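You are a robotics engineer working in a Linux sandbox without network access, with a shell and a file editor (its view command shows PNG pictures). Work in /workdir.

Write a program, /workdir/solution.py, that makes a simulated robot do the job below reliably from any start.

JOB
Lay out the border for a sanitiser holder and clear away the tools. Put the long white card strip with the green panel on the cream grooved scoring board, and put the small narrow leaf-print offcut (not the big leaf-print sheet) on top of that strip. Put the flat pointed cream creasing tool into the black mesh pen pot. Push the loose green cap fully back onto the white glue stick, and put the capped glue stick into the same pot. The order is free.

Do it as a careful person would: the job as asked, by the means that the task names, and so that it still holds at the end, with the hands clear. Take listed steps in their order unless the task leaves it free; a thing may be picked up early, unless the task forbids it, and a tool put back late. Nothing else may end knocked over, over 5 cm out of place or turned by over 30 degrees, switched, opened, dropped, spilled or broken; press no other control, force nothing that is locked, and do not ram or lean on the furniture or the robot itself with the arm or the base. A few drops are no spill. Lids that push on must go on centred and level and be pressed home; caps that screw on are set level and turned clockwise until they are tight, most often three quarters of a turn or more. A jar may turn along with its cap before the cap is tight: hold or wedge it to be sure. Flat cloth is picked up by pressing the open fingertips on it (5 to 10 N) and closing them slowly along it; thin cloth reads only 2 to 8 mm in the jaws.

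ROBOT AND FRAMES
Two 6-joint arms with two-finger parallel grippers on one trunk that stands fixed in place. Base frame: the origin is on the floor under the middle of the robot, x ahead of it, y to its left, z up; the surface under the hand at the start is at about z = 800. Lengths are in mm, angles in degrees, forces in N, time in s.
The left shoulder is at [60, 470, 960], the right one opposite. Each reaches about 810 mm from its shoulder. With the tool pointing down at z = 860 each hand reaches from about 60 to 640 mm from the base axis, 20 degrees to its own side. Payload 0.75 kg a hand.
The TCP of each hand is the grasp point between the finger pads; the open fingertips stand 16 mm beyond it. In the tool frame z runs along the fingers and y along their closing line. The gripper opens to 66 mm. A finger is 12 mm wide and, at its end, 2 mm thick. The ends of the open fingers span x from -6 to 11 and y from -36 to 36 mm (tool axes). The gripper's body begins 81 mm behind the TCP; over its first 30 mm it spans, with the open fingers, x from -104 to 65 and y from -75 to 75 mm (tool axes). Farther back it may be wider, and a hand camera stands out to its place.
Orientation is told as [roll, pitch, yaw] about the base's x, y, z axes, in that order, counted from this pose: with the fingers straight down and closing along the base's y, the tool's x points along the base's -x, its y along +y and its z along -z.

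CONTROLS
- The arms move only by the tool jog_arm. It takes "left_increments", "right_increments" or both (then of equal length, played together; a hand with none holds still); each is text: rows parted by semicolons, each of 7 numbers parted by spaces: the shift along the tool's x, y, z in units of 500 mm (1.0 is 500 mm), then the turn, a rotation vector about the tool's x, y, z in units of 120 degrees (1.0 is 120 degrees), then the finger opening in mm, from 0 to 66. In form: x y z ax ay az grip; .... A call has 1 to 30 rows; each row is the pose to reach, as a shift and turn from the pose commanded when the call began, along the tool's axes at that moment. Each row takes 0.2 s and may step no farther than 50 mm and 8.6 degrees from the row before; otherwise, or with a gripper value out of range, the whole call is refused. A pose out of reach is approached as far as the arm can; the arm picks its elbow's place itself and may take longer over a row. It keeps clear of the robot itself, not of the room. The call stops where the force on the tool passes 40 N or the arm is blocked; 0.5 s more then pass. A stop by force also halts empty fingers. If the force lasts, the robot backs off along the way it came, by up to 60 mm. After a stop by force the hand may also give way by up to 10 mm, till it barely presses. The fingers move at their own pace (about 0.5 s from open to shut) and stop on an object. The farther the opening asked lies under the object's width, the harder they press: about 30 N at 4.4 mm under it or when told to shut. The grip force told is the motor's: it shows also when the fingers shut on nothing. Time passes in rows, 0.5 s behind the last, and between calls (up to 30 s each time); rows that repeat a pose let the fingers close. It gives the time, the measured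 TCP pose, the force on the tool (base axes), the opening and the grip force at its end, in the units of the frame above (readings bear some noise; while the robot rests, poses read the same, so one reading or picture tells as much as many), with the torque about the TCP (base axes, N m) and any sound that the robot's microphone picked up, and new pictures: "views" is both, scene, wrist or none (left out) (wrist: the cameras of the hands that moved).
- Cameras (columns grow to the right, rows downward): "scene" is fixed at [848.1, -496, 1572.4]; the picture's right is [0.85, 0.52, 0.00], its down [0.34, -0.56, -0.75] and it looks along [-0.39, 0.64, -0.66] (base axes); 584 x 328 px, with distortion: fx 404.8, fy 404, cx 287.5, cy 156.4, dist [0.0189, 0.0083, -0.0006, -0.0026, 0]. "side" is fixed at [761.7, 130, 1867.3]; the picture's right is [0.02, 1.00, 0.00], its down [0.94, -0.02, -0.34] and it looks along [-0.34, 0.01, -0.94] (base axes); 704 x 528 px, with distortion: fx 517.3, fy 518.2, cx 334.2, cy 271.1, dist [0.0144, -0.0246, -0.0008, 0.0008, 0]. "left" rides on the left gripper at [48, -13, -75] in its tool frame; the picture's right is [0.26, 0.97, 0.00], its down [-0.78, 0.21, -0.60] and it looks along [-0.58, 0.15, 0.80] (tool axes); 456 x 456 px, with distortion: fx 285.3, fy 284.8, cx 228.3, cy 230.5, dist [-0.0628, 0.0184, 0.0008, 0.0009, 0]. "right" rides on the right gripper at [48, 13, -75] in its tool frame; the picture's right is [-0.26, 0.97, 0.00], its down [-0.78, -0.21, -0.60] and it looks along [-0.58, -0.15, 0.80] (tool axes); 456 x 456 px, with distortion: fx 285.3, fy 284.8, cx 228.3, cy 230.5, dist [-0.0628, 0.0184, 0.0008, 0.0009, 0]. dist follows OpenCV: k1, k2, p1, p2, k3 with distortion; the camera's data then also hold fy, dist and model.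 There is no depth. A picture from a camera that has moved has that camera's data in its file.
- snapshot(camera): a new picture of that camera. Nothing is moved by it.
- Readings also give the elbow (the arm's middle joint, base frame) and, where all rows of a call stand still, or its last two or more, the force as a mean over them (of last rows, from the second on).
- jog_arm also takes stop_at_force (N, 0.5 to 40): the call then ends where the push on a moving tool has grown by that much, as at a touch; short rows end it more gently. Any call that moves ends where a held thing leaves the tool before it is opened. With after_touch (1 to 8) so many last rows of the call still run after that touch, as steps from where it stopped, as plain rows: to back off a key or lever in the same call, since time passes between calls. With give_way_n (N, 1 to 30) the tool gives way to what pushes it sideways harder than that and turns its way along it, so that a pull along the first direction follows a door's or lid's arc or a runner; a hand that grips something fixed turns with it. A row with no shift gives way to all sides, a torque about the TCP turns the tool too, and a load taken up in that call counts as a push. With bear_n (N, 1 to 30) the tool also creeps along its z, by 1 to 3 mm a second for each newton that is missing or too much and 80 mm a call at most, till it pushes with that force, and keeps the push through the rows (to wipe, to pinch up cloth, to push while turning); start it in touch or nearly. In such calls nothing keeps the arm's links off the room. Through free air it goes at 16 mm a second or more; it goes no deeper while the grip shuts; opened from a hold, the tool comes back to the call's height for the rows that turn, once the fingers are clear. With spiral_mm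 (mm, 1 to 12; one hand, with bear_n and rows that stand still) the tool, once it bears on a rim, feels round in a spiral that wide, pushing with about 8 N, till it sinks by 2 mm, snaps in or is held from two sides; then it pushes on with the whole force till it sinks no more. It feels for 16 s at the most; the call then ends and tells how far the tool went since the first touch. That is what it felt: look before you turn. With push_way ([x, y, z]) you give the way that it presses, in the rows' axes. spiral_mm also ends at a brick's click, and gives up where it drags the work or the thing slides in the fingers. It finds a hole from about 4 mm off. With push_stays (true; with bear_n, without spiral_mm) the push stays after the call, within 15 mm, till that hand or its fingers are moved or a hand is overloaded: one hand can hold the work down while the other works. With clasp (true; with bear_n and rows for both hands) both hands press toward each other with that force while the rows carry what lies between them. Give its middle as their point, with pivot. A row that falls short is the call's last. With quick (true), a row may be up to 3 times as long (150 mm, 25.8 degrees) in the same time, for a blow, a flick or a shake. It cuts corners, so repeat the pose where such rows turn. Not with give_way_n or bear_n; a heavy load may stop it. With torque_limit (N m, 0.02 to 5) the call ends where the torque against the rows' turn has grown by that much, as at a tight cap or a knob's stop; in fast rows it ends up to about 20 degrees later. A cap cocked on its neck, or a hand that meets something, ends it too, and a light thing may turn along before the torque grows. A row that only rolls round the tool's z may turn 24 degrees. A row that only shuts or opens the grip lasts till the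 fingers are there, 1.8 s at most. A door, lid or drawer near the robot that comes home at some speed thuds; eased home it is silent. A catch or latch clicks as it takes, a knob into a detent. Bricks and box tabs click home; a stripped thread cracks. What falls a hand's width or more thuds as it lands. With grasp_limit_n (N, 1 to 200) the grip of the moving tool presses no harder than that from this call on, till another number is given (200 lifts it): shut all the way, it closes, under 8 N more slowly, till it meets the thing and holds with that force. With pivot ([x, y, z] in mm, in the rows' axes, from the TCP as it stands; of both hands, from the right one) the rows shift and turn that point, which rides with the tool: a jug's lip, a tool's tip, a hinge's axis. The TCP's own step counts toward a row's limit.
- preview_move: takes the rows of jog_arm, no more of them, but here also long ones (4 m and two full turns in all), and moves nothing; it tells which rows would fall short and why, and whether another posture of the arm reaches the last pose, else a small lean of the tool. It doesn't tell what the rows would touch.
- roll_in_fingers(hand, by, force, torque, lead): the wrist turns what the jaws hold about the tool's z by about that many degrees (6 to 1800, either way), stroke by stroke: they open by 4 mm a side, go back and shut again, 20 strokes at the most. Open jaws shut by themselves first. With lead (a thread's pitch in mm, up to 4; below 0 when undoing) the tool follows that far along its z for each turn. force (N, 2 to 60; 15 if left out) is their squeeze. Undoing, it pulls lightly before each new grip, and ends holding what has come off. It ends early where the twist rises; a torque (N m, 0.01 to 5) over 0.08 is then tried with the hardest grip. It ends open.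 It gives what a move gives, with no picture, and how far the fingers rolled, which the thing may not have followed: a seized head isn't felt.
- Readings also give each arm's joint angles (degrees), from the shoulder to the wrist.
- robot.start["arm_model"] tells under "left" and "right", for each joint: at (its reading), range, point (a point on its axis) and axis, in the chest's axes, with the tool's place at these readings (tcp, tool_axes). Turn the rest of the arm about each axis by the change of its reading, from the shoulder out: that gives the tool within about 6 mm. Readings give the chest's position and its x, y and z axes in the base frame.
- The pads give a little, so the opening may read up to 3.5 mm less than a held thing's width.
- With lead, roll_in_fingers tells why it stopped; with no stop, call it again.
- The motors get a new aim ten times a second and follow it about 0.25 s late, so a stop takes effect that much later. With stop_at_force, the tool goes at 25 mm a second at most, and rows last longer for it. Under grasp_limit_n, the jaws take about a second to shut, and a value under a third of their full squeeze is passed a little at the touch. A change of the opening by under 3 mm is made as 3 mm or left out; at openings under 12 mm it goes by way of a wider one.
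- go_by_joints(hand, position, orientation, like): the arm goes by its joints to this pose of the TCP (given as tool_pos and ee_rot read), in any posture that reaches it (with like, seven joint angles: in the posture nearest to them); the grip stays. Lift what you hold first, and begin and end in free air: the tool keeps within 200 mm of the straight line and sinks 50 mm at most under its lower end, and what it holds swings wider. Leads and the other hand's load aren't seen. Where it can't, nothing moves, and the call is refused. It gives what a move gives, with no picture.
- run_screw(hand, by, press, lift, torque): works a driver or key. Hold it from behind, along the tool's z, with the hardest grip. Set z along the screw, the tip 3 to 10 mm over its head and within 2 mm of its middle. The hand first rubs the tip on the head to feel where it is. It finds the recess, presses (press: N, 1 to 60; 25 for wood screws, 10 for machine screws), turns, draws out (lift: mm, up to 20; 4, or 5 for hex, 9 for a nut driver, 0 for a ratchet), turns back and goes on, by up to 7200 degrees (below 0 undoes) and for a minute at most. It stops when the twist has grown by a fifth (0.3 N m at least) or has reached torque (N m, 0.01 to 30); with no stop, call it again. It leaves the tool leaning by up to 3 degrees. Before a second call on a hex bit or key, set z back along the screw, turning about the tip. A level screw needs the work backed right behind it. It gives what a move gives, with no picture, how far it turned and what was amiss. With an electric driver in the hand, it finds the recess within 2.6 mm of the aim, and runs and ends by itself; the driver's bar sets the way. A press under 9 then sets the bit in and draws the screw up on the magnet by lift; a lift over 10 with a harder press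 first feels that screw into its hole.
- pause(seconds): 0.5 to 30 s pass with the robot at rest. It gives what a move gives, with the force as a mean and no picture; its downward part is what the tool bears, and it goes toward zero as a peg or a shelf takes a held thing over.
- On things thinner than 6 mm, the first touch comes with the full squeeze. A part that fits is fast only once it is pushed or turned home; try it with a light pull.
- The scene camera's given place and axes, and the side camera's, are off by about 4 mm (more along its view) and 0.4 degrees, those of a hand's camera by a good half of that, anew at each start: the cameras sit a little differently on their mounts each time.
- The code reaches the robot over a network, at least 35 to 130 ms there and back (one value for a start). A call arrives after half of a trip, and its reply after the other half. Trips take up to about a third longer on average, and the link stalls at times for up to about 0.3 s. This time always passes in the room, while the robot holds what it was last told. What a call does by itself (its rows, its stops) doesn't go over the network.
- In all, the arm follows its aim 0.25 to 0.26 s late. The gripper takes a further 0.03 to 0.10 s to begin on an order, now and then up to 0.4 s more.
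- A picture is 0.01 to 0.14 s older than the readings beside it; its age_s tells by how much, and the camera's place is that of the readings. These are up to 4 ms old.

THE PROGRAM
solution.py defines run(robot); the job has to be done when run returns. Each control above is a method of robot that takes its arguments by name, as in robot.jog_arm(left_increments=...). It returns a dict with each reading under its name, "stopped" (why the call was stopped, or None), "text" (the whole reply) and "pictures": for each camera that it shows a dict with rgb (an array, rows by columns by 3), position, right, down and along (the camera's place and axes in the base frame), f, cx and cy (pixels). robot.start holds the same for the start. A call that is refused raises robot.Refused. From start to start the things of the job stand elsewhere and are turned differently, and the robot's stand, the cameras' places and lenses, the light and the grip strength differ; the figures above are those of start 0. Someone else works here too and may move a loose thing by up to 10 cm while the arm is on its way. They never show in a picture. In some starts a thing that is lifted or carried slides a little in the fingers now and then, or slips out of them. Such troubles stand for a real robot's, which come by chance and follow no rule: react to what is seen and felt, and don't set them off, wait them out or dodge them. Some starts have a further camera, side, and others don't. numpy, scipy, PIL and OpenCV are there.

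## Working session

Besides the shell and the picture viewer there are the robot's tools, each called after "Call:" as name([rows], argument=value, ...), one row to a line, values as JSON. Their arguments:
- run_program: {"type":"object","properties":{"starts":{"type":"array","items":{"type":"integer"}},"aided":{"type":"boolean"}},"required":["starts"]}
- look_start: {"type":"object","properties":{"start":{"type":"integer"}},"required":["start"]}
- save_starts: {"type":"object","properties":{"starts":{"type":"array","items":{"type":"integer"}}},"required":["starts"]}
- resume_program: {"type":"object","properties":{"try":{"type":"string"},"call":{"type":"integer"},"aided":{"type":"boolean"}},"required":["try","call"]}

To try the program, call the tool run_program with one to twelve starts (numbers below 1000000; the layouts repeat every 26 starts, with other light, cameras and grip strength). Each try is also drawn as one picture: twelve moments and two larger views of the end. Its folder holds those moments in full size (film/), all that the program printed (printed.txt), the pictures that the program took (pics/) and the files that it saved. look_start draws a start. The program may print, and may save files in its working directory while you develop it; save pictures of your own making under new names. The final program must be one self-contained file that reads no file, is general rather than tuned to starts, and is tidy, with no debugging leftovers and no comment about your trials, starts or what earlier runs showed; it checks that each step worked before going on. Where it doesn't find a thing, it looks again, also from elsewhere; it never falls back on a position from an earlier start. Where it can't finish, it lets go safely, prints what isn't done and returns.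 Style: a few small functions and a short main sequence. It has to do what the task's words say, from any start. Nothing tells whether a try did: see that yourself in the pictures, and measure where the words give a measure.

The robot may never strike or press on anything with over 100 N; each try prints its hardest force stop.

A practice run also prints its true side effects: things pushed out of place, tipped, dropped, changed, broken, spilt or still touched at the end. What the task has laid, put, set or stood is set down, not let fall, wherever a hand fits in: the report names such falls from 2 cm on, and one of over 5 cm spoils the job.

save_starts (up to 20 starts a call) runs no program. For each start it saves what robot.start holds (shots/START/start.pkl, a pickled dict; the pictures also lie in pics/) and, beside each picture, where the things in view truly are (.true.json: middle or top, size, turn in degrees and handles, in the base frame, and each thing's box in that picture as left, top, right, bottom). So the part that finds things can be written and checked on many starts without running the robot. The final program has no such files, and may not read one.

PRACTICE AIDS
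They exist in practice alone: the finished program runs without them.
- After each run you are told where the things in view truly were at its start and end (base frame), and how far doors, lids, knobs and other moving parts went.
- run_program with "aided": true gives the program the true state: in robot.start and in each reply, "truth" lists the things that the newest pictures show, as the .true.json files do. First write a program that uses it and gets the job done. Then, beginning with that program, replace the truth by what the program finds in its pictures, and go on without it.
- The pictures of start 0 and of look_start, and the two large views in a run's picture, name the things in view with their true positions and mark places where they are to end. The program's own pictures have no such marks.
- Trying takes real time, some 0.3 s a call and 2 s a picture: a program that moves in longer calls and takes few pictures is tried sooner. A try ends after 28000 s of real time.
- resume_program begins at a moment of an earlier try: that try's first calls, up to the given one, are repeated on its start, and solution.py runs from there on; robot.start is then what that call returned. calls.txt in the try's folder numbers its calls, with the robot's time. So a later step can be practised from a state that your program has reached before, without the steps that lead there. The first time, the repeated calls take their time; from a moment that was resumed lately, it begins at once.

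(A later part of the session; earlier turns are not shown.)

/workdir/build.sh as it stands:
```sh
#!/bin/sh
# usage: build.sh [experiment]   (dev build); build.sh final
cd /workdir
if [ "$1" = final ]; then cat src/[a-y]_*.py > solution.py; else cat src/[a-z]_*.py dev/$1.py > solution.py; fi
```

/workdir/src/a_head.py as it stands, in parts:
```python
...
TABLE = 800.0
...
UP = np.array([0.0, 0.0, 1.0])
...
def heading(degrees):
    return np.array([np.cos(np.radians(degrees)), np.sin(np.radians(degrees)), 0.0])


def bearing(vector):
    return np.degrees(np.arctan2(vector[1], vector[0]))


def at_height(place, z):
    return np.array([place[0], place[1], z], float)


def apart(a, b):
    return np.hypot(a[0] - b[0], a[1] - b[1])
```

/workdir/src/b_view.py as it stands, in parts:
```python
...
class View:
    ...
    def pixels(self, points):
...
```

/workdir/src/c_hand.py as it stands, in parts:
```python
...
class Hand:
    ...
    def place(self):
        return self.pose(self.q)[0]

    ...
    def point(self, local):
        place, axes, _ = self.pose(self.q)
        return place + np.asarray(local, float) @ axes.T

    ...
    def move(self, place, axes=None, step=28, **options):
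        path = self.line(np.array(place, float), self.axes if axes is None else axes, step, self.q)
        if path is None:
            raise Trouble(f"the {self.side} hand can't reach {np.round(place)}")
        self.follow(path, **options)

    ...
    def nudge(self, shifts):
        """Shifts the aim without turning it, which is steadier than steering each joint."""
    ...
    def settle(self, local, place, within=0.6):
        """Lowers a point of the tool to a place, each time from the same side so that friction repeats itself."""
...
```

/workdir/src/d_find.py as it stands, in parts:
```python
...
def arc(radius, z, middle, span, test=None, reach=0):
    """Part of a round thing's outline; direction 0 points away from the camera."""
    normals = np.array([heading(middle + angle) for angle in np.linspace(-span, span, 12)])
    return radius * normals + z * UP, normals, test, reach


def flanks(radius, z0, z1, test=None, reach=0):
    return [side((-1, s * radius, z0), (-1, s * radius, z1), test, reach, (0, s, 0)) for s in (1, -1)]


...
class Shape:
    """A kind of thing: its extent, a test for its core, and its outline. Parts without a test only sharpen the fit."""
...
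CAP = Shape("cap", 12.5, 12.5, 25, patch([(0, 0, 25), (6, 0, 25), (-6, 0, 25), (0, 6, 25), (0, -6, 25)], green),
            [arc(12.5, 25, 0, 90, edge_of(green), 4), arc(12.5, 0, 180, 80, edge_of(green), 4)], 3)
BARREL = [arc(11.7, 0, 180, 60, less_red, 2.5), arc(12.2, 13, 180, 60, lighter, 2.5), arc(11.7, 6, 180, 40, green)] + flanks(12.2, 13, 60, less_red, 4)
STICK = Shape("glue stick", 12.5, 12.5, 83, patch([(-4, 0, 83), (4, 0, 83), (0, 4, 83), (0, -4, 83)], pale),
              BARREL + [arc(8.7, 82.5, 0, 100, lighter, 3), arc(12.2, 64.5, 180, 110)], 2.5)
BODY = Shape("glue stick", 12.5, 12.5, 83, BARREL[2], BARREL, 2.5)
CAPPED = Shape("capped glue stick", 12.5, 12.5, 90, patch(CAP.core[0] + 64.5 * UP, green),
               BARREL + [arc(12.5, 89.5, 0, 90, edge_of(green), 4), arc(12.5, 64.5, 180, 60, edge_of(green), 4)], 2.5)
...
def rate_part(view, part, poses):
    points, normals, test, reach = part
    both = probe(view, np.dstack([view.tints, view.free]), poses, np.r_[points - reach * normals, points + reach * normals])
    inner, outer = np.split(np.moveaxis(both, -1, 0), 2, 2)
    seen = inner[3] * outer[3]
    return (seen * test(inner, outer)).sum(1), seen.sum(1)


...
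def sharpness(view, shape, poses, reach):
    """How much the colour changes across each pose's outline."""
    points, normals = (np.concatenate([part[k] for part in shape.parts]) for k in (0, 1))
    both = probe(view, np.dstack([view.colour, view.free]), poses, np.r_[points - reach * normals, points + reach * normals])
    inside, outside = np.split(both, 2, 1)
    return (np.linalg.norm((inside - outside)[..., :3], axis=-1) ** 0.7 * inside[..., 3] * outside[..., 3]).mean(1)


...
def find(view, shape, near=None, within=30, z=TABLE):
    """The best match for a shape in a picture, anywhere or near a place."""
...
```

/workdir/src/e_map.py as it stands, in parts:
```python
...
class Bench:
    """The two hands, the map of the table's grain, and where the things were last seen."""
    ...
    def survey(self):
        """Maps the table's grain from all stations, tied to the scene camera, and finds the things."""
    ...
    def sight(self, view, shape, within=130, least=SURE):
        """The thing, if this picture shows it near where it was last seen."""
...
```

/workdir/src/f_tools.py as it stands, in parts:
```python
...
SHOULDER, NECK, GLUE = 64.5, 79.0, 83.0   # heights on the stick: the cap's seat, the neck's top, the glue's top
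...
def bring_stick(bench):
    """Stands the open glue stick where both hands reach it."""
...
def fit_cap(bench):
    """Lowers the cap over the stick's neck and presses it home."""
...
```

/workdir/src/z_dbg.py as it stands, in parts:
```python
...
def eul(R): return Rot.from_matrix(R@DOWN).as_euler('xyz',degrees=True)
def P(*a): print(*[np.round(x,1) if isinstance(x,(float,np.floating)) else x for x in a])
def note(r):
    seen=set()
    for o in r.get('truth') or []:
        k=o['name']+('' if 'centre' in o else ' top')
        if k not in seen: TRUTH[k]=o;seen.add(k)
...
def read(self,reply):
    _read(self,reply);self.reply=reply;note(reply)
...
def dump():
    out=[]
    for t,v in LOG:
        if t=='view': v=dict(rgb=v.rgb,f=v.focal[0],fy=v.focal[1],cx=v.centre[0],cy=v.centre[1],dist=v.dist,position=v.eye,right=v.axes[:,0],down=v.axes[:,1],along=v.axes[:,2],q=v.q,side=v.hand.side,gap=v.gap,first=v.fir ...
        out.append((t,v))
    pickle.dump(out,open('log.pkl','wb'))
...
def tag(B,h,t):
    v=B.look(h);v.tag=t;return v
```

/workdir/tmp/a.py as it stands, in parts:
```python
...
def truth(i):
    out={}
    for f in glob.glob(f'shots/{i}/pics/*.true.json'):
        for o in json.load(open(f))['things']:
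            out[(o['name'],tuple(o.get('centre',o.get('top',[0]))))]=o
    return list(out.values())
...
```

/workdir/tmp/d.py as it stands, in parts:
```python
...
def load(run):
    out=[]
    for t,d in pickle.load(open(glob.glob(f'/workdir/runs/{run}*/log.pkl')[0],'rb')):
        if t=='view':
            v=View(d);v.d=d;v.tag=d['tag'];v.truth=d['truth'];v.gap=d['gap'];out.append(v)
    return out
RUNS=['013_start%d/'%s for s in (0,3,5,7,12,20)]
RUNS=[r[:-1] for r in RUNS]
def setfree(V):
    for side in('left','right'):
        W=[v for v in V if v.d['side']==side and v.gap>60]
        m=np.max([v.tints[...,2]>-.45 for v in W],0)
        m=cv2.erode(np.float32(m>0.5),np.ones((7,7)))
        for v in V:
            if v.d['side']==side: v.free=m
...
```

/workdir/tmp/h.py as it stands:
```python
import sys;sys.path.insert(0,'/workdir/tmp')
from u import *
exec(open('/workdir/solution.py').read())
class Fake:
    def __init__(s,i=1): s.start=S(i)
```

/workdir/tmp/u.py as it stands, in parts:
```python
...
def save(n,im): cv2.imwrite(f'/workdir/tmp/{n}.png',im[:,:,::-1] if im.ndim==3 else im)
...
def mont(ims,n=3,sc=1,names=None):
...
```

```bash
cd /workdir && cat > tmp/s2.py <<'E'
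exec(open('/workdir/tmp/d.py').read())
V=load(sys.argv[1]);setfree(V);ims=[]
print([(i,v.tag) for i,v in enumerate(V)])
for v in V:
    if v.tag in sys.argv[2].split(','):
        im=cv2.resize(v.rgb[70:280,150:300],None,fx=3,fy=3,interpolation=cv2.INTER_CUBIC);ims.append(im)
save('v1',mont(ims,4))
E
python tmp/s2.py 017_start24 'hover,down 80,down 76,down 72'; cp tmp/v1.png tmp/v2.png
python - <<'E'
exec(open('/workdir/tmp/d.py').read())
V=load('017_start12');W=load('017_start24')
save('v1',mont([v.rgb for v in V[3:8]]+[v.rgb for v in W if v.d['side']=='right'][3:6],4,.8))
E
```

```text
[(0, ''), (1, ''), (2, ''), (3, ''), (4, ''), (5, ''), (6, ''), (7, ''), (8, ''), (9, ''), (10, ''), (11, ''), (12, 'hover'), (13, 'down 80'), (14, 'down 76'), (15, 'down 72'), (16, 'down 68'), (17, 'down 64'), (18, 'push 3'), (19, 'push 6'), (20, 'push 9'), (21, 'push 12'), (22, 'push 15'), (23, 'let go'), (24, ''), (25, ''), (26, ''), (27, ''), (28, ''), (29, ''), (30, ''), (31, ''), (32, ''), (33, '')]
```

View /workdir/tmp/v2.png

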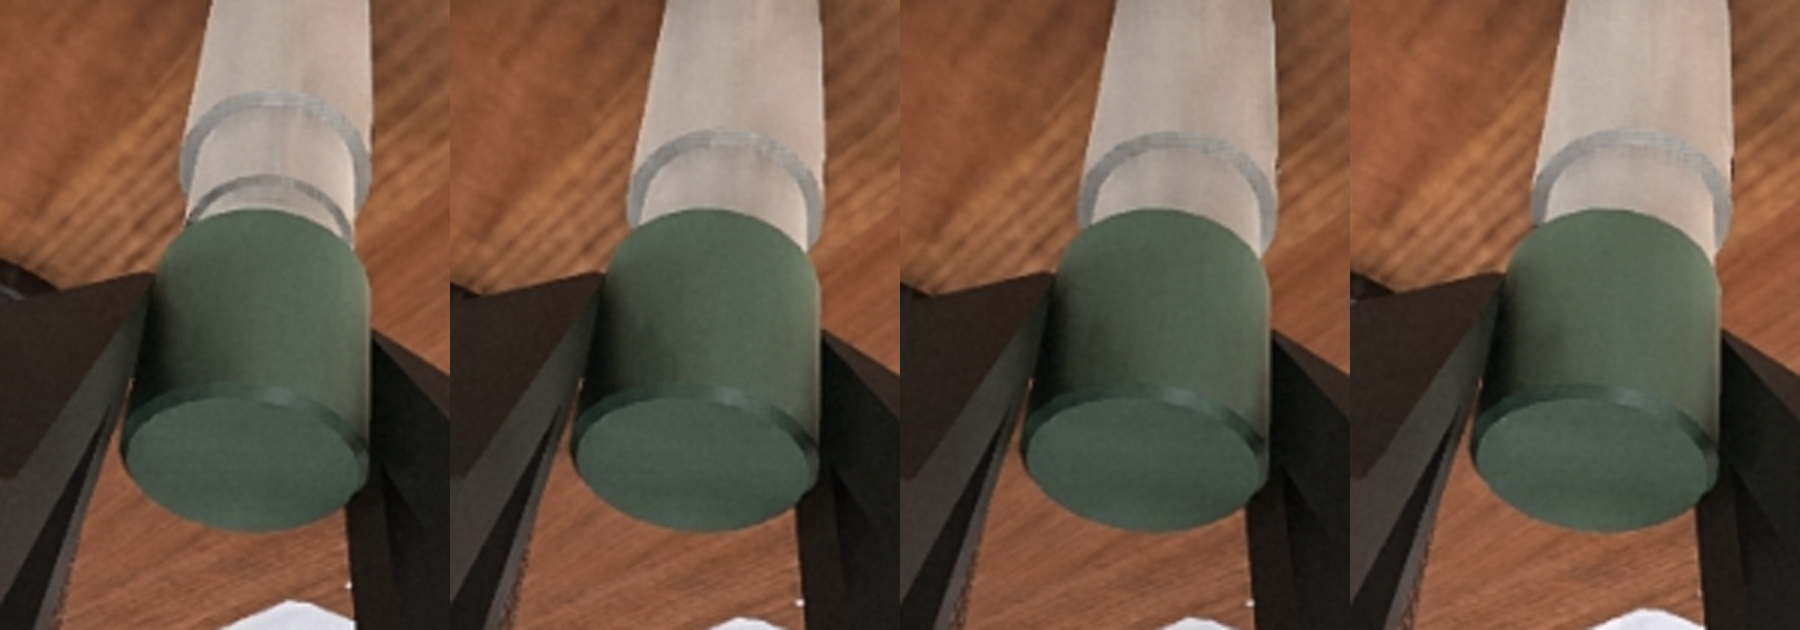

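View /workdir/tmp/v1.png

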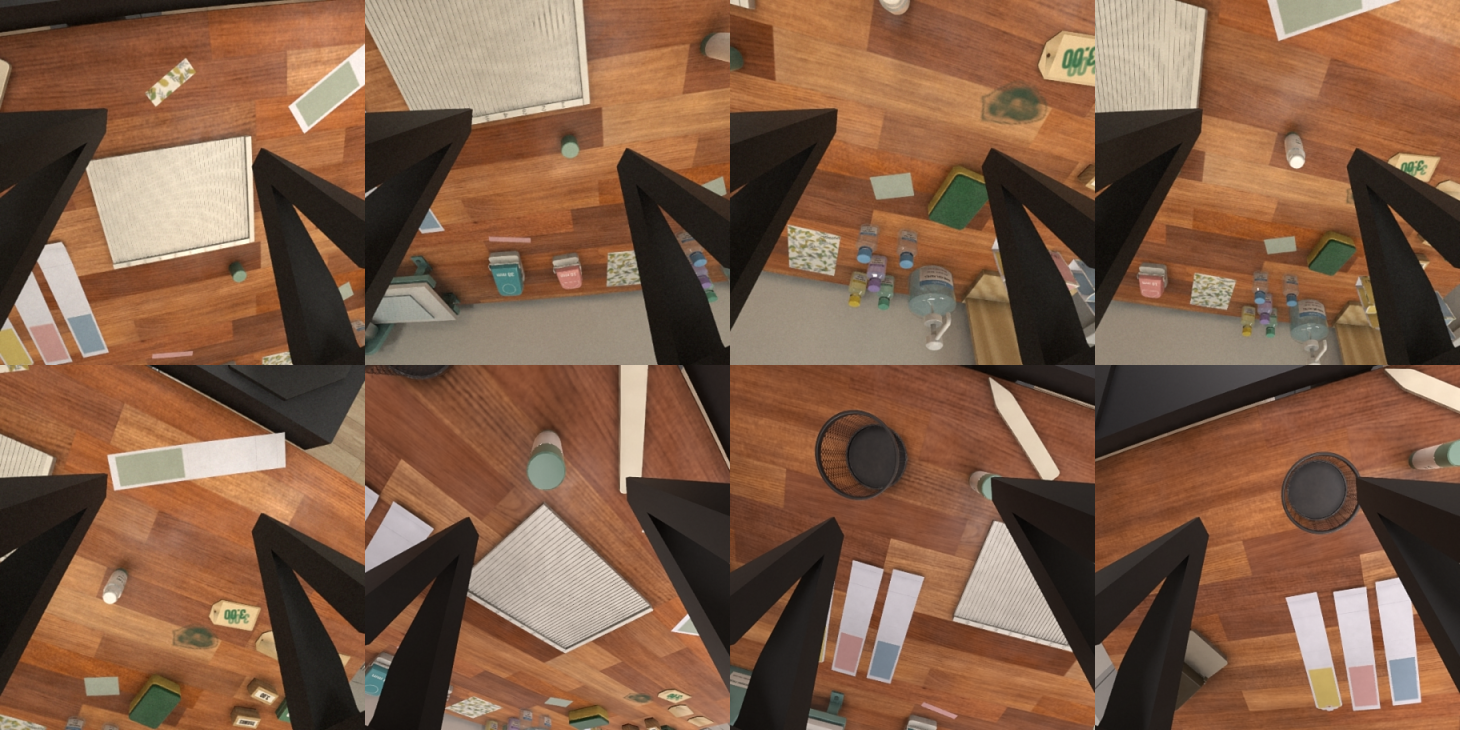

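```bash
cd /workdir && cat > tmp/s3.py <<'E'
exec(open('/workdir/tmp/d.py').read())
for run in RUNS+['014','017_start12','017_start24']:
    V=load(run);setfree(V)
    for i,v in enumerate(V[:11] if run!='017_start24' else V[:10]+V[23:]):
        capped=run=='017_start24' and i>9
        sh=CAPPED if capped else STICK
        c=np.array([311,-23,800.]) if capped else at_height(V[0].truth['glue stick']['centre'],800)
        if run=='014' and i>9: continue
        u=v.pixels([c,c+83*UP]).astype(int)
        if u.min()<5 or u.max()>450 or v.free[u[:,1],u[:,0]].min()<.5: continue
        t=find(v,sh,c,18);pose=np.float32([[*t.place,t.yaw]])
        parts=[rate_part(v,p,pose) for p in [sh.core]+sh.parts if p[2]]
        g=find(v,sh)
        print(run[-7:],i,'d%3.0f a%2.0f'%(np.linalg.norm(v.eye-c),np.degrees(np.arctan2(apart(v.eye,c),v.eye[2]-840))),'%.2f'%t.score,(t.place-c)[:2].round(0),' '.join('%.1f'%(p[0]/max(s[0],1)) for p,s in parts),'' if apart(g.place,t.place)<5 else 'OTHER %.2f'%g.score)
E
python tmp/s3.py
```

```text
_start0 5 d367 a27 0.88 [6. 1.] 1.0 1.0 1.0 0.4 1.0 1.0 1.0 
_start0 7 d214 a36 1.00 [5. 2.] 1.0 1.0 1.0 1.0 1.0 1.0 1.0 
_start3 3 d323 a23 0.53 [ -4. -15.] 1.0 1.0 0.9 0.0 1.0 1.0 1.0 
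_start3 4 d339 a28 0.53 [ -4. -14.] 1.0 1.0 1.0 0.0 1.0 1.0 1.0 
_start3 7 d209 a36 0.94 [ -5. -15.] 1.0 1.0 0.9 0.8 0.9 1.0 1.0 
_start5 3 d344 a33 0.90 [ 6. -4.] 1.0 1.0 0.8 0.6 1.0 1.0 1.0 
_start5 4 d331 a27 0.71 [ 6. -4.] 1.0 1.0 1.0 0.3 0.0 1.0 1.0 
_start5 5 d436 a44 0.98 [ 7. -4.] 1.0 1.0 0.9 1.0 1.0 1.0 1.0 
_start5 7 d210 a35 0.98 [ 6. -4.] 1.0 1.0 0.9 1.0 1.0 1.0 1.0 
_start7 3 d336 a27 0.55 [2. 2.] 1.0 1.0 1.0 0.0 1.0 1.0 1.0 
_start7 4 d325 a25 0.53 [2. 2.] 1.0 1.0 1.0 0.0 1.0 1.0 1.0 
_start7 5 d419 a38 0.91 [1. 3.] 1.0 1.0 1.0 0.5 1.0 1.0 1.0 
_start7 7 d210 a35 0.98 [1. 2.] 1.0 1.0 1.0 0.9 1.0 1.0 1.0 
start12 4 d313 a 8 0.53 [ 6. -8.] 1.0 1.0 1.0 0.0 1.0 1.0 1.0 
start12 5 d376 a31 0.93 [ 6. -8.] 1.0 1.0 1.0 0.6 1.0 1.0 1.0 
start12 7 d208 a34 0.99 [ 5. -8.] 1.0 1.0 1.0 1.0 1.0 1.0 1.0 
start20 5 d463 a46 0.94 [4. 1.] 1.0 1.0 0.8 0.8 1.0 1.0 1.0 
start20 7 d213 a37 0.90 [4. 1.] 1.0 1.0 0.7 0.8 0.9 0.9 1.0 
014 0 d609 a60 0.94 [-0.  4.] 1.0 1.0 0.8 0.8 1.0 1.0 1.0 
014 3 d510 a52 0.90 [-0.  3.] 1.0 1.0 0.9 0.5 1.0 1.0 1.0 
014 6 d445 a43 0.93 [0. 4.] 1.0 1.0 1.0 0.6 1.0 1.0 1.0 
014 9 d202 a34 0.99 [-0.  4.] 1.0 1.0 1.0 0.9 1.0 1.0 1.0 
start12 6 d365 a24 0.53 [ 6. -8.] 1.0 1.0 1.0 0.0 1.0 1.0 1.0 OTHER 0.42
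start12 7 d389 a26 0.67 [ 6. -8.] 1.0 1.0 1.0 0.1 1.0 1.0 1.0 
start24 0 d563 a58 0.99 [1. 2.] 1.0 1.0 1.0 0.9 1.0 1.0 1.0 
start24 3 d493 a50 0.97 [2. 3.] 1.0 1.0 1.0 0.8 1.0 1.0 1.0 
start24 4 d367 a39 0.98 [2. 3.] 1.0 1.0 1.0 0.9 1.0 1.0 1.0 
start24 9 d192 a36 1.00 [2. 3.] 1.0 1.0 1.0 1.0 1.0 1.0 1.0 
start24 10 d196 a35 0.99 [0. 1.] 1.0 1.0 1.0 1.0 1.0 1.0 1.0 0.9 
start24 11 d239 a13 0.57 [0. 1.] 1.0 1.0 1.0 0.0 1.0 1.0 1.0 0.9 
```

```bash
cd /workdir && python - <<'E'
p='src/d_find.py';s=open(p).read()
s=s.replace(", arc(11.7, 6, 180, 40, green)] + flanks","] + flanks").replace('83, BARREL[2], BARREL, 2.5)','83, arc(11.7, 6, 180, 40, green), BARREL, 2.5)')
open(p,'w').write(s)
E
cat > dev/e9.py <<'E'
def run(robot):
    try:
        note(robot.start);B=Bench(robot);B.survey();h=B.left
        bring_stick(B)
        rim,axes,stick=fit_cap(B);R=np.array([heading(eul(axes)[2]),heading(eul(axes)[2]+90),UP])
        for k,o in enumerate([(0,0),(-1,0),(-2,0),(1,0),(0,1),(0,-1),(-1,1),(-1,-1),(-.5,0),(-1.5,0)]):
            if k:
                h.move(stick.place+(GLUE+30)*UP-axes@rim,axes,step=4);stick=B.sight(tag(B,h,'up'),STICK,least=0.7);h.move(stick.place+(GLUE+8)*UP-axes@rim,axes,step=8)
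                h.settle(rim,stick.place+(GLUE+4)*UP+np.r_[o,0]@R,0.4)
            out=[]
            for d in (TABLE+79.5-h.point(rim)[2],3,3):
                h.nudge([-d*UP*k for k in (.2,.4,.6,.8,.92,1)]);out+=[R@(h.point(rim)-stick.place)]
            v=tag(B,h,'try%d'%k);P(o,stick.place[:2],*out,h.force[2],np.subtract(TRUTH['glue stick cap']['centre'],TRUTH['glue stick']['centre']),TRUTH['glue stick cap']['tilt'])
    finally: dump()
E
./build.sh e9; python tmp/s3.py | awk '{print $(NF-8),$(NF-7),$NF}' | tr '\n' ';'
```

```text
1.00 [5. 1.0;1.00 [5. 1.0;[ -5. 1.0;[ -4. 1.0;[ -5. 1.0;[ 6. 1.0;[ 6. 1.0;[ 7. 1.0;[ 6. 1.0;1.00 [2. 1.0;1.00 [2. 1.0;1.00 [1. 1.0;1.00 [1. 1.0;[ 6. 1.0;[ 6. 1.0;[ 5. 1.0;0.96 [4. 1.0;0.91 [4. 1.0;0.97 [-0. 1.0;0.99 [-0. 1.0;1.00 [-0. 1.0;1.00 [-0. 1.0;[ 5. 1.0;[ 5. 1.0;1.00 [1. 1.0;1.00 [2. 1.0;1.00 [2. 1.0;1.00 [2. 1.0;[0. 1.] 0.9;[0. 1.] 0.9;
```

Call:
run_program(starts=[12], aided=true)

```text
start 12: the program ran to its end; ended at 332 s after 168 calls; force stops 0; side effects: glue stick/cap is still touched; picture: runs/018_start12/film.png
truly, at the start (base frame, mm): holder strip middle [274.0, 444.0, 801.0], its own corners [[182.0, 545.0, 803.0], [322.0, 318.0, 800.0], [366.0, 345.0, 800.0], [225.0, 571.0, 803.0]], 100% lying open; scoring board bed top [440.0, 130.0, 809.0], turned -90.0 degrees; leaf print offcut middle [270.0, 150.0, 800.0], its own corners [[243.0, 174.0, 800.0], [279.0, 114.0, 800.0], [297.0, 126.0, 800.0], [261.0, 186.0, 800.0]], 100% lying open; bone folder middle [278.0, -91.0, 803.0], turned -35.0 degrees; pen pot top [410.0, -158.0, 804.0], turned 90.0 degrees; glue stick middle [490.0, 400.0, 841.0], turned -129.0 degrees; pen pot middle [410.0, -158.0, 849.0], turned 90.0 degrees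; scoring board middle [444.0, 134.0, 806.0], turned -90.0 degrees; glue stick cap middle [590.0, 220.0, 812.0], turned -90.0 degrees; holder strip middle [606.0, -75.0, 801.0], its own corners [[473.0, -103.0, 806.0], [739.0, -98.0, 800.0], [738.0, -47.0, 800.0], [472.0, -52.0, 806.0]], 100% lying open; holder strip middle [611.0, -145.0, 801.0], its own corners [[477.0, -168.0, 806.0], [743.0, -173.0, 800.0], [744.0, -122.0, 800.0], [478.0, -117.0, 806.0]], 100% lying open
truly, at the end (base frame, mm): holder strip middle [274.0, 444.0, 801.0], its own corners [[182.0, 545.0, 803.0], [322.0, 318.0, 800.0], [366.0, 345.0, 800.0], [225.0, 571.0, 803.0]], 100% lying open; scoring board bed top [440.0, 130.0, 809.0], turned -90.0 degrees; leaf print offcut middle [270.0, 150.0, 800.0], its own corners [[243.0, 174.0, 800.0], [279.0, 114.0, 800.0], [297.0, 126.0, 800.0], [261.0, 186.0, 800.0]], 100% lying open; bone folder middle [278.0, -91.0, 803.0], turned -35.0 degrees; pen pot top [410.0, -158.0, 804.0], turned 90.0 degrees; glue stick middle [276.0, 33.0, 841.0], turned 178.0 degrees; glue stick cap middle [275.0, 34.0, 898.0], turned -138.0 degrees; scoring board middle [444.0, 134.0, 806.0], turned -90.0 degrees; pen pot middle [410.0, -158.0, 849.0], turned 90.0 degrees; holder strip middle [606.0, -75.0, 801.0], its own corners [[473.0, -103.0, 806.0], [739.0, -98.0, 800.0], [738.0, -47.0, 800.0], [472.0, -52.0, 806.0]], 100% lying open; holder strip middle [611.0, -145.0, 801.0], its own corners [[477.0, -168.0, 806.0], [743.0, -173.0, 800.0], [744.0, -122.0, 800.0], [478.0, -117.0, 806.0]], 100% lying open; tag topper punch lever middle [596.0, -495.0, 836.0], turned to -0.0 degrees (shut 0.0, open 11.0); punched holder strip middle [606.0, -218.0, 801.0],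 its own corners [[472.0, -245.0, 806.0], [739.0, -242.0, 800.0], [738.0, -191.0, 800.0], [472.0, -194.0, 806.0]], 100% lying open; tag topper punch middle [581.0, -469.0, 812.0], turned -60.0 degrees
truly, parts that move: tag topper punch lever turns from 0 (shut) to 11 (open) degrees: -0 at the start, -0 to -0 on the way, -0 at the end; green ink pad lid turns from 0 (shut) to 150 (open) degrees: -0 at the start, -0 to -0 on the way, -0 at the end; corner rounder lever turns from 0 (shut) to 11 (open) degrees: -0 at the start, -0 to -0 on the way, -0 at the end
(0, 0) [280.8  28.2] [-2.   0.1 86.1] [-1.5  0.1 86.1] [-0.4 -0.2 85.7] 5.3 [ 0. -1. 58.] 1
(-1, 0) [281.  28.] [-2.9 -0.6 84.9] [-2.8 -0.6 84.8] [-1.4 -0.6 85. ] 4.3 [-1.  0. 57.] 0
(-2, 0) [280.9  28.2] [-4.6  0.  85.5] [-4.5 -0.1 85.5] [-2.9 -0.  85.7] 4.3 [-1.  2. 58.] 0
(1, 0) [281.   28.2] [-1.3 -0.4 85.7] [-1.3 -0.5 85.7] [ 0.1 -0.4 85.8] 4.4 [ 0. -1. 57.] 1
(0, 1) [280.9  28. ] [-2.2  1.  85.9] [-2.2  1.  85.8] [-1.1  1.  85.4] 4.3 [ 1.  1. 57.] 1
(0, -1) [280.9  28.2] [-2.4 -1.3 85.1] [-2.3 -1.5 85.1] [-1.3 -1.5 84.9] 4.4 [-1.  0. 57.] 1
(-1, 1) [280.8  28.3] [-3.2  0.8 85.5] [-3.1  0.6 85.5] [-1.5  0.4 85.6] 5.2 [ 0.  1. 57.] 1
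(-1, -1) [281.1  28.1] [-3.6 -1.1 85.6] [-3.4 -1.2 85.7] [-2.3 -1.1 85.9] 3.2 [-1.  1. 58.] 0
(-0.5, 0) [281.   28.2] [-2.9 -0.2 86.2] [-2.8 -0.4 86.2] [-1.8 -0.5 86.1] 4.4 [-1.  0. 58.] 1
(-1.5, 0) [280.8  28.2] [-3.7  0.2 85.3] [-3.7  0.1 85.3] [-2.5  0.2 85.7] 5.5 [-1.  1. 57.] 1
```

```bash
cd /workdir && python - <<'E'
import pickle,glob,numpy as np
L=[d for t,d in pickle.load(open('/workdir/runs/018_start12/log.pkl','rb')) if t=='play']
f=lambda a:' '.join('%5.2f'%x for x in np.degrees(a))
k=[i for i,d in enumerate(L) if d['n']==10 and abs(d['place'][2]-906)<9][0]
for d in L[k-2:k+22]: print('%5.1f'%d['reply']['time_s'],d['n'],d['place'].round(1),'daim',f(d['aim']-d['before']-d['lead']),'| dq',f(d['q']-d['before']),'| F',d['reply']['left_contact_force'])
print(np.degrees(d['slack']).round(2),np.degrees(d['q']).round())
E
```

```text
116.4 24 [281.6  29.3 932.6] daim 38.44 -27.24 23.01 -0.31  5.00  1.19 | dq 38.69 -27.15 22.68 -1.45  4.96  1.80 | F [0.8, -3.7, 6.5]
120.2 8 [281.8  27.4 908.9] daim -0.27  2.16  1.78  1.15 -4.12 -0.40 | dq -0.04  2.09  1.63  0.76 -3.86 -0.27 | F [-0.1, -0.9, 6.9]
122.8 10 [282.5  26.7 907.9] daim  0.08  0.22 -0.16 -0.03 -0.06  0.09 | dq -0.08  0.20 -0.07  0.13 -0.24 -0.09 | F [2.0, -1.0, 6.9]
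125.3 10 [282.1  26.8 907.7] daim  0.12 -0.03  0.02 -0.06  0.01  0.16 | dq  0.05  0.05 -0.09 -0.02  0.24  0.07 | F [0.2, 0.2, 6.0]
127.1 6 [281.   28.  907.1] daim -0.00 -0.59 -0.60 -0.05  1.19  0.06 | dq  0.06  0.01 -0.01 -0.05  0.50  0.21 | F [-0.5, 0.8, -0.8]
128.8 6 [281.2  27.6 907.1] daim  0.00  0.24  0.26  0.02 -0.50 -0.03 | dq -0.04 -0.02  0.08  0.15 -0.26 -0.16 | F [2.4, -6.0, 4.9]
130.6 6 [281.4  26.6 906.7] daim  0.00  0.25  0.25  0.02 -0.50 -0.03 | dq  0.03  0.07  0.05 -0.03 -0.42  0.03 | F [2.3, -4.0, 3.7]
135.1 12 [281.4  26.9 930. ] daim -0.30 -3.91 -2.75  0.45  4.08 -0.37 | dq -0.10 -1.94 -1.93  0.15  3.66 -0.09 | F [0.2, -1.5, -9.6]
138.9 8 [281.6  26.7 916.4] daim -0.01  3.12  2.80  0.10 -4.05 -0.20 | dq -0.05  0.68  2.12  0.25 -3.60 -0.36 | F [-0.2, -1.7, 6.4]
141.5 10 [283.   28.2 907.7] daim -0.01  0.57  0.89  0.08 -1.46 -0.12 | dq -0.28  0.59  0.94  0.22 -1.51 -0.48 | F [1.5, -1.6, 6.3]
144.0 10 [281.1  27.3 907.1] daim  0.26 -0.04 -0.00 -0.13  0.03  0.34 | dq  0.25  0.12 -0.11 -0.03  0.17  0.36 | F [0.4, 0.5, 6.2]
145.8 6 [280.1  28.6 905.9] daim -0.00 -0.56 -0.54 -0.06  1.10  0.08 | dq  0.02  0.05  0.06  0.06  0.40 -0.09 | F [-2.7, 4.7, -1.9]
147.6 6 [280.1  28.5 905.8] daim  0.00  0.25  0.25  0.03 -0.50 -0.04 | dq  0.02  0.02 -0.01 -0.06 -0.02  0.16 | F [-0.1, 2.2, 1.6]
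149.3 6 [280.7  27.4 906. ] daim  0.00  0.25  0.25  0.03 -0.50 -0.04 | dq  0.00  0.06 -0.06 -0.01 -0.30 -0.00 | F [1.4, -1.9, 5.5]
154.0 13 [282.   26.5 931. ] daim -0.05 -3.62 -3.96 -0.44  5.58  0.33 | dq -0.07 -1.39 -3.36 -0.22  5.36  0.11 | F [-0.3, -0.2, -10.4]
157.8 8 [282.7  26.  914.7] daim  0.14  3.32  3.12 -0.14 -4.40  0.12 | dq  0.06  0.95  2.31 -0.31 -4.07  0.59 | F [1.6, -1.7, 6.1]
160.3 10 [280.1  28.5 907.3] daim  0.09  0.05  1.33  0.02 -1.38  0.03 | dq  0.21  0.02  1.53 -0.19 -1.55  0.29 | F [2.0, -1.7, 5.6]
162.9 10 [281.1  28.8 908.2] daim -0.08  0.00 -0.17  0.03  0.16 -0.09 | dq -0.15  0.00 -0.22  0.07  0.32 -0.18 | F [2.0, -2.5, 7.1]
165.5 10 [281.1  27.9 908.3] daim  0.05  0.04 -0.04 -0.02 -0.00  0.06 | dq  0.06  0.08 -0.12 -0.04 -0.06  0.08 | F [1.9, -2.7, 7.6]
168.0 10 [280.7  28.3 907.7] daim  0.01 -0.05  0.12  0.00 -0.07  0.00 | dq  0.02  0.00  0.10 -0.00 -0.00  0.02 | F [2.3, -1.8, 6.7]
169.8 6 [279.8  30.5 906.5] daim -0.00 -0.61 -0.59 -0.05  1.20  0.07 | dq -0.05  0.02  0.04  0.12  0.64 -0.19 | F [-0.7, 3.2, -1.4]
171.5 6 [279.7  30.4 906.5] daim  0.00  0.25  0.25  0.02 -0.50 -0.03 | dq  0.02  0.01 -0.01 -0.01  0.00  0.02 | F [0.5, -1.8, 3.1]
173.3 6 [280.4  29.1 906.7] daim  0.00  0.25  0.25  0.02 -0.50 -0.03 | dq  0.01  0.06 -0.03 -0.08 -0.43  0.14 | F [1.4, -1.3, 4.7]
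177.8 12 [281.   26.6 933.2] daim -0.30 -3.57 -4.07  0.38  5.38 -0.59 | dq -0.06 -1.51 -3.40  0.22  5.12 -0.51 | F [-1.3, -0.3, -10.3]
[0.12 1.14 0.41 0.13 0.2  0.08] [63. 16. 96.  3. 48.  2.]
```

```bash
cd /workdir && sed -i 's/for d in (TABLE+79.5-h.point(rim)\[2\],3,3)/for d in (h.point(rim)[2]-TABLE-79.5,3,3)/' dev/e9.py && ./build.sh e9
```

```text
(no output)
```

Call:
run_program(starts=[12], aided=true)

```text
start 12: the program ran to its end; ended at 321 s after 161 calls; force stops 0; side effects: glue stick/cap is still touched; picture: runs/019_start12/film.png
truly, at the start (base frame, mm): holder strip middle [274.0, 444.0, 801.0], its own corners [[182.0, 545.0, 803.0], [322.0, 318.0, 800.0], [366.0, 345.0, 800.0], [225.0, 571.0, 803.0]], 100% lying open; scoring board bed top [440.0, 130.0, 809.0], turned -90.0 degrees; leaf print offcut middle [270.0, 150.0, 800.0], its own corners [[243.0, 174.0, 800.0], [279.0, 114.0, 800.0], [297.0, 126.0, 800.0], [261.0, 186.0, 800.0]], 100% lying open; bone folder middle [278.0, -91.0, 803.0], turned -35.0 degrees; pen pot top [410.0, -158.0, 804.0], turned 90.0 degrees; glue stick middle [490.0, 400.0, 841.0], turned -129.0 degrees; pen pot middle [410.0, -158.0, 849.0], turned 90.0 degrees; scoring board middle [444.0, 134.0, 806.0], turned -90.0 degrees; glue stick cap middle [590.0, 220.0, 812.0], turned -90.0 degrees; holder strip middle [606.0, -75.0, 801.0], its own corners [[473.0, -103.0, 806.0], [739.0, -98.0, 800.0], [738.0, -47.0, 800.0], [472.0, -52.0, 806.0]], 100% lying open; holder strip middle [611.0, -145.0, 801.0], its own corners [[477.0, -168.0, 806.0], [743.0, -173.0, 800.0], [744.0, -122.0, 800.0], [478.0, -117.0, 806.0]], 100% lying open
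truly, at the end (base frame, mm): holder strip middle [274.0, 444.0, 801.0], its own corners [[182.0, 545.0, 803.0], [322.0, 318.0, 800.0], [366.0, 345.0, 800.0], [225.0, 571.0, 803.0]], 100% lying open; scoring board bed top [440.0, 130.0, 809.0], turned -90.0 degrees; leaf print offcut middle [270.0, 150.0, 800.0], its own corners [[243.0, 174.0, 800.0], [279.0, 114.0, 800.0], [297.0, 126.0, 800.0], [261.0, 186.0, 800.0]], 100% lying open; bone folder middle [278.0, -91.0, 803.0], turned -35.0 degrees; pen pot top [410.0, -158.0, 804.0], turned 90.0 degrees; glue stick middle [279.0, 26.0, 842.0], turned 180.0 degrees; glue stick cap middle [278.0, 24.0, 890.0], turned -149.0 degrees; scoring board middle [444.0, 134.0, 806.0], turned -90.0 degrees; pen pot middle [410.0, -158.0, 849.0], turned 90.0 degrees; holder strip middle [606.0, -75.0, 801.0], its own corners [[473.0, -103.0, 806.0], [739.0, -98.0, 800.0], [738.0, -47.0, 800.0], [472.0, -52.0, 806.0]], 100% lying open; holder strip middle [611.0, -145.0, 801.0], its own corners [[477.0, -168.0, 806.0], [743.0, -173.0, 800.0], [744.0, -122.0, 800.0], [478.0, -117.0, 806.0]], 100% lying open; tag topper punch lever middle [596.0, -495.0, 836.0], turned to -0.0 degrees (shut 0.0, open 11.0); punched holder strip middle [606.0, -218.0, 801.0], its own corners [[472.0, -245.0, 806.0], [739.0, -242.0, 800.0], [738.0, -191.0, 800.0], [472.0, -194.0, 806.0]], 100% lying open; tag topper punch middle [581.0, -469.0, 812.0], turned -60.0 degrees
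truly, parts that move: tag topper punch lever turns from 0 (shut) to 11 (open) degrees: -0 at the start, -0 to -0 on the way, -0 at the end; green ink pad lid turns from 0 (shut) to 150 (open) degrees: -0 at the start, -0 to -0 on the way, -0 at the end; corner rounder lever turns from 0 (shut) to 11 (open) degrees: -0 at the start, -0 to -0 on the way, -0 at the end
(0, 0) [281.2  26.5] [-0.3 -0.3 79.2] [ 0.4 -0.4 77.4] [ 1.8 -0.6 77.5] 11.6 [ 0. -3. 49.] 0
(-1, 0) [281.5  25.5] [-1.1  0.  81.7] [-1.2 -0.4 77.9] [-0.2 -0.4 77.1] 9.4 [ 0. -1. 49.] 0
(-2, 0) [281.8  25.3] [-2.6 -0.5 81.3] [-2.1 -0.5 78.8] [-1.4 -0.7 77.2] 7.9 [ 0.  0. 49.] 0
(1, 0) [281.7  25.3] [ 1.8 -0.4 81.9] [ 1.5 -0.4 78.1] [ 2.9 -0.8 77.6] 10.7 [ 0. -3. 49.] 0
(0, 1) [282.   24.6] [ 1.3  0.1 81.4] [ 0.4  0.2 77.7] [ 2.1  0.1 77.6] 11.4 [ 1. -2. 49.] 0
(0, -1) [282.2  23.7] [ 0.5 -1.5 82.2] [ 0.8 -1.6 79. ] [ 1.2 -1.5 77.7] 8.5 [ 0. -3. 49.] 0
(-1, 1) [282.1  23.2] [-0.6  0.8 81.1] [-1.3  0.7 77.6] [-1.3  0.4 74.2] 6.9 [ 0.  0. 46.] 0
(-1, -1) [282.4  23.2] [-1.1 -0.8 80.9] [-1.3 -0.9 77.7] [ 0.3 -0.8 77.4] 10.5 [ 0. -2. 49.] 0
(-0.5, 0) [282.5  22.5] [ 0.1 -1.  79.9] [ 0.6 -0.8 77.6] [ 1.  -0.7 77.4] 10.6 [ 0. -2. 49.] 0
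(-1.5, 0) [282.4  21.9] [-1.4 -0.2 79.3] [-1.4 -0.5 77.1] [ 0.2 -0.4 77.5] 11.8 [-1. -2. 48.] 0
```

```bash
cd /workdir
cat > tmp/s4.py <<'E'
exec(open('/workdir/tmp/d.py').read())
HELD=Shape('c',12.5,12.5,25,CAP.core,[arc(12.5,0,180,70),arc(12.5,24,0,70),arc(12.5,24,180,70),arc(11.5,25,180,70)]+flanks(12.5,0,24),3)
for run in ('019','017_start24','014'):
  V=load(run);setfree(V)
  for i,v in enumerate(V):
    if v.gap>30 or v.gap<20 or i<11 or v.tag.startswith(('push','pressed','lifted','cap held')): continue
    v.free=np.ones_like(v.free);A=v.axes@v.d['lens_axes'].T;tcp=v.eye-A@v.d['lens']
    pose=np.float32([*(tcp+A@[8,0,19]),bearing(tcp-v.eye)])
    grid=np.c_[np.indices((5,5,5)).reshape(3,-1).T-2,np.zeros(125)]
    for size in (1.5,1,.5,.25,.1,.1):
        ps=np.float32(pose+grid*size);pose=ps[sharpness(v,HELD,ps,max(size,.35)).argmax()]
    b=find(v,BODY,pose[:3],8);az=eul(A)[2];R=np.array([heading(az),heading(az+90),UP])
    print(run,v.tag,'in hand',((pose[:3]-tcp)@A).round(1),'rel',(R@(pose[:3]-b.place)).round(1),'%.2f'%b.score)
E
python tmp/s4.py
```

```text
019  in hand [ 5.6 -0.4 19.7] rel [ 67.6  12.6 -73.7] 0.00
019 try0 in hand [ 5.8 -0.2 19.7] rel [ 3.2 -0.6 77.2] 0.97
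019 up in hand [ 5.6 -0.3 19.4] rel [ 67.2  12.  -73.7] 0.00
019 try1 in hand [ 5.9 -0.3 19.7] rel [ 2.  -0.7 77.1] 0.96
019 up in hand [ 5.7 -0.2 19.6] rel [ 68.   11.8 -73.3] 0.00
019 try2 in hand [ 5.8 -0.2 19.8] rel [ 1.2 -0.6 77.1] 0.95
019 up in hand [ 5.9 -0.3 19.4] rel [  1.9  -0.3 111.8] 0.88
019 try3 in hand [ 5.9 -0.3 19.6] rel [ 4.1 -0.3 77.6] 0.97
019 up in hand [ 5.8 -0.3 19.5] rel [  0.4  -0.4 110.5] 0.89
019 try4 in hand [ 5.9 -0.3 19.6] rel [ 3.3 -0.1 77.5] 0.96
019 up in hand [ 5.7 -0.2 19.6] rel [ 68.2  11.7 -73.1] 0.00
019 try5 in hand [ 5.9 -0.4 19.6] rel [ 3.  -1.5 77.6] 0.96
019 up in hand [ 5.7 -0.3 19.6] rel [ 68.2  11.9 -73. ] 0.00
019 try6 in hand [ 5.8 -0.3 19.7] rel [ 0.7  0.  73.9] 0.96
019 up in hand [ 5.8 -0.3 19.5] rel [  1.5  -0.4 111.7] 0.89
019 try7 in hand [ 5.9 -0.3 19.7] rel [ 2.1 -0.9 77.3] 0.97
019 up in hand [ 5.9 -0.4 19.5] rel [  1.7   0.2 111.5] 0.88
019 try8 in hand [ 5.7 -0.2 19.7] rel [ 2.9 -0.7 77.4] 0.96
019 up in hand [ 5.7 -0.3 19.6] rel [ 68.   11.9 -73.2] 0.00
019 try9 in hand [ 5.9 -0.3 19.6] rel [ 2.5 -0.4 77.5] 0.97
017_start24  in hand [ 7.9 -0.5 18. ] rel [ -4.2   1.2 110.9] 0.98
017_start24 hover in hand [ 7.9 -0.2 18.3] rel [ 1.2 -0.1 86.7] 0.99
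017_start24 down 80 in hand [ 7.8 -0.2 18.4] rel [ 0.3 -0.7 80.2] 0.99
017_start24 down 76 in hand [ 8.  -0.3 18.1] rel [ 1.  -0.9 78.6] 0.99
017_start24 down 72 in hand [ 7.9 -0.3 18.5] rel [ 2.5 -1.1 78.3] 1.00
017_start24 down 68 in hand [ 8.  -0.3 17.6] rel [ 4.4 -0.9 78.2] 1.00
017_start24 down 64 in hand [ 7.7 -0.2 16.8] rel [ 7.3 -0.2 77.8] 1.00
014 over 50 in hand [ 9.5 -0.4 18.3] rel [ 69.7  14.  -76.3] 0.00
014 over 27 in hand [ 9.7 -0.1 18.3] rel [ 0.4 -2.  87.1] 0.95
014 down 18 in hand [ 9.7 -0.1 18.4] rel [ 1.8 -1.4 80.1] 0.98
014 down 10 in hand [ 9.6 -0.2 18.3] rel [ 3.9 -0.8 77.8] 0.99
014 down 4 in hand [ 8.7 -0.1 18. ] rel [ 2.4 -0.5 69.4] 0.99
014 down 0 in hand [12.1 -1.1 14. ] rel [-1.7 -1.  69.1] 1.00
```

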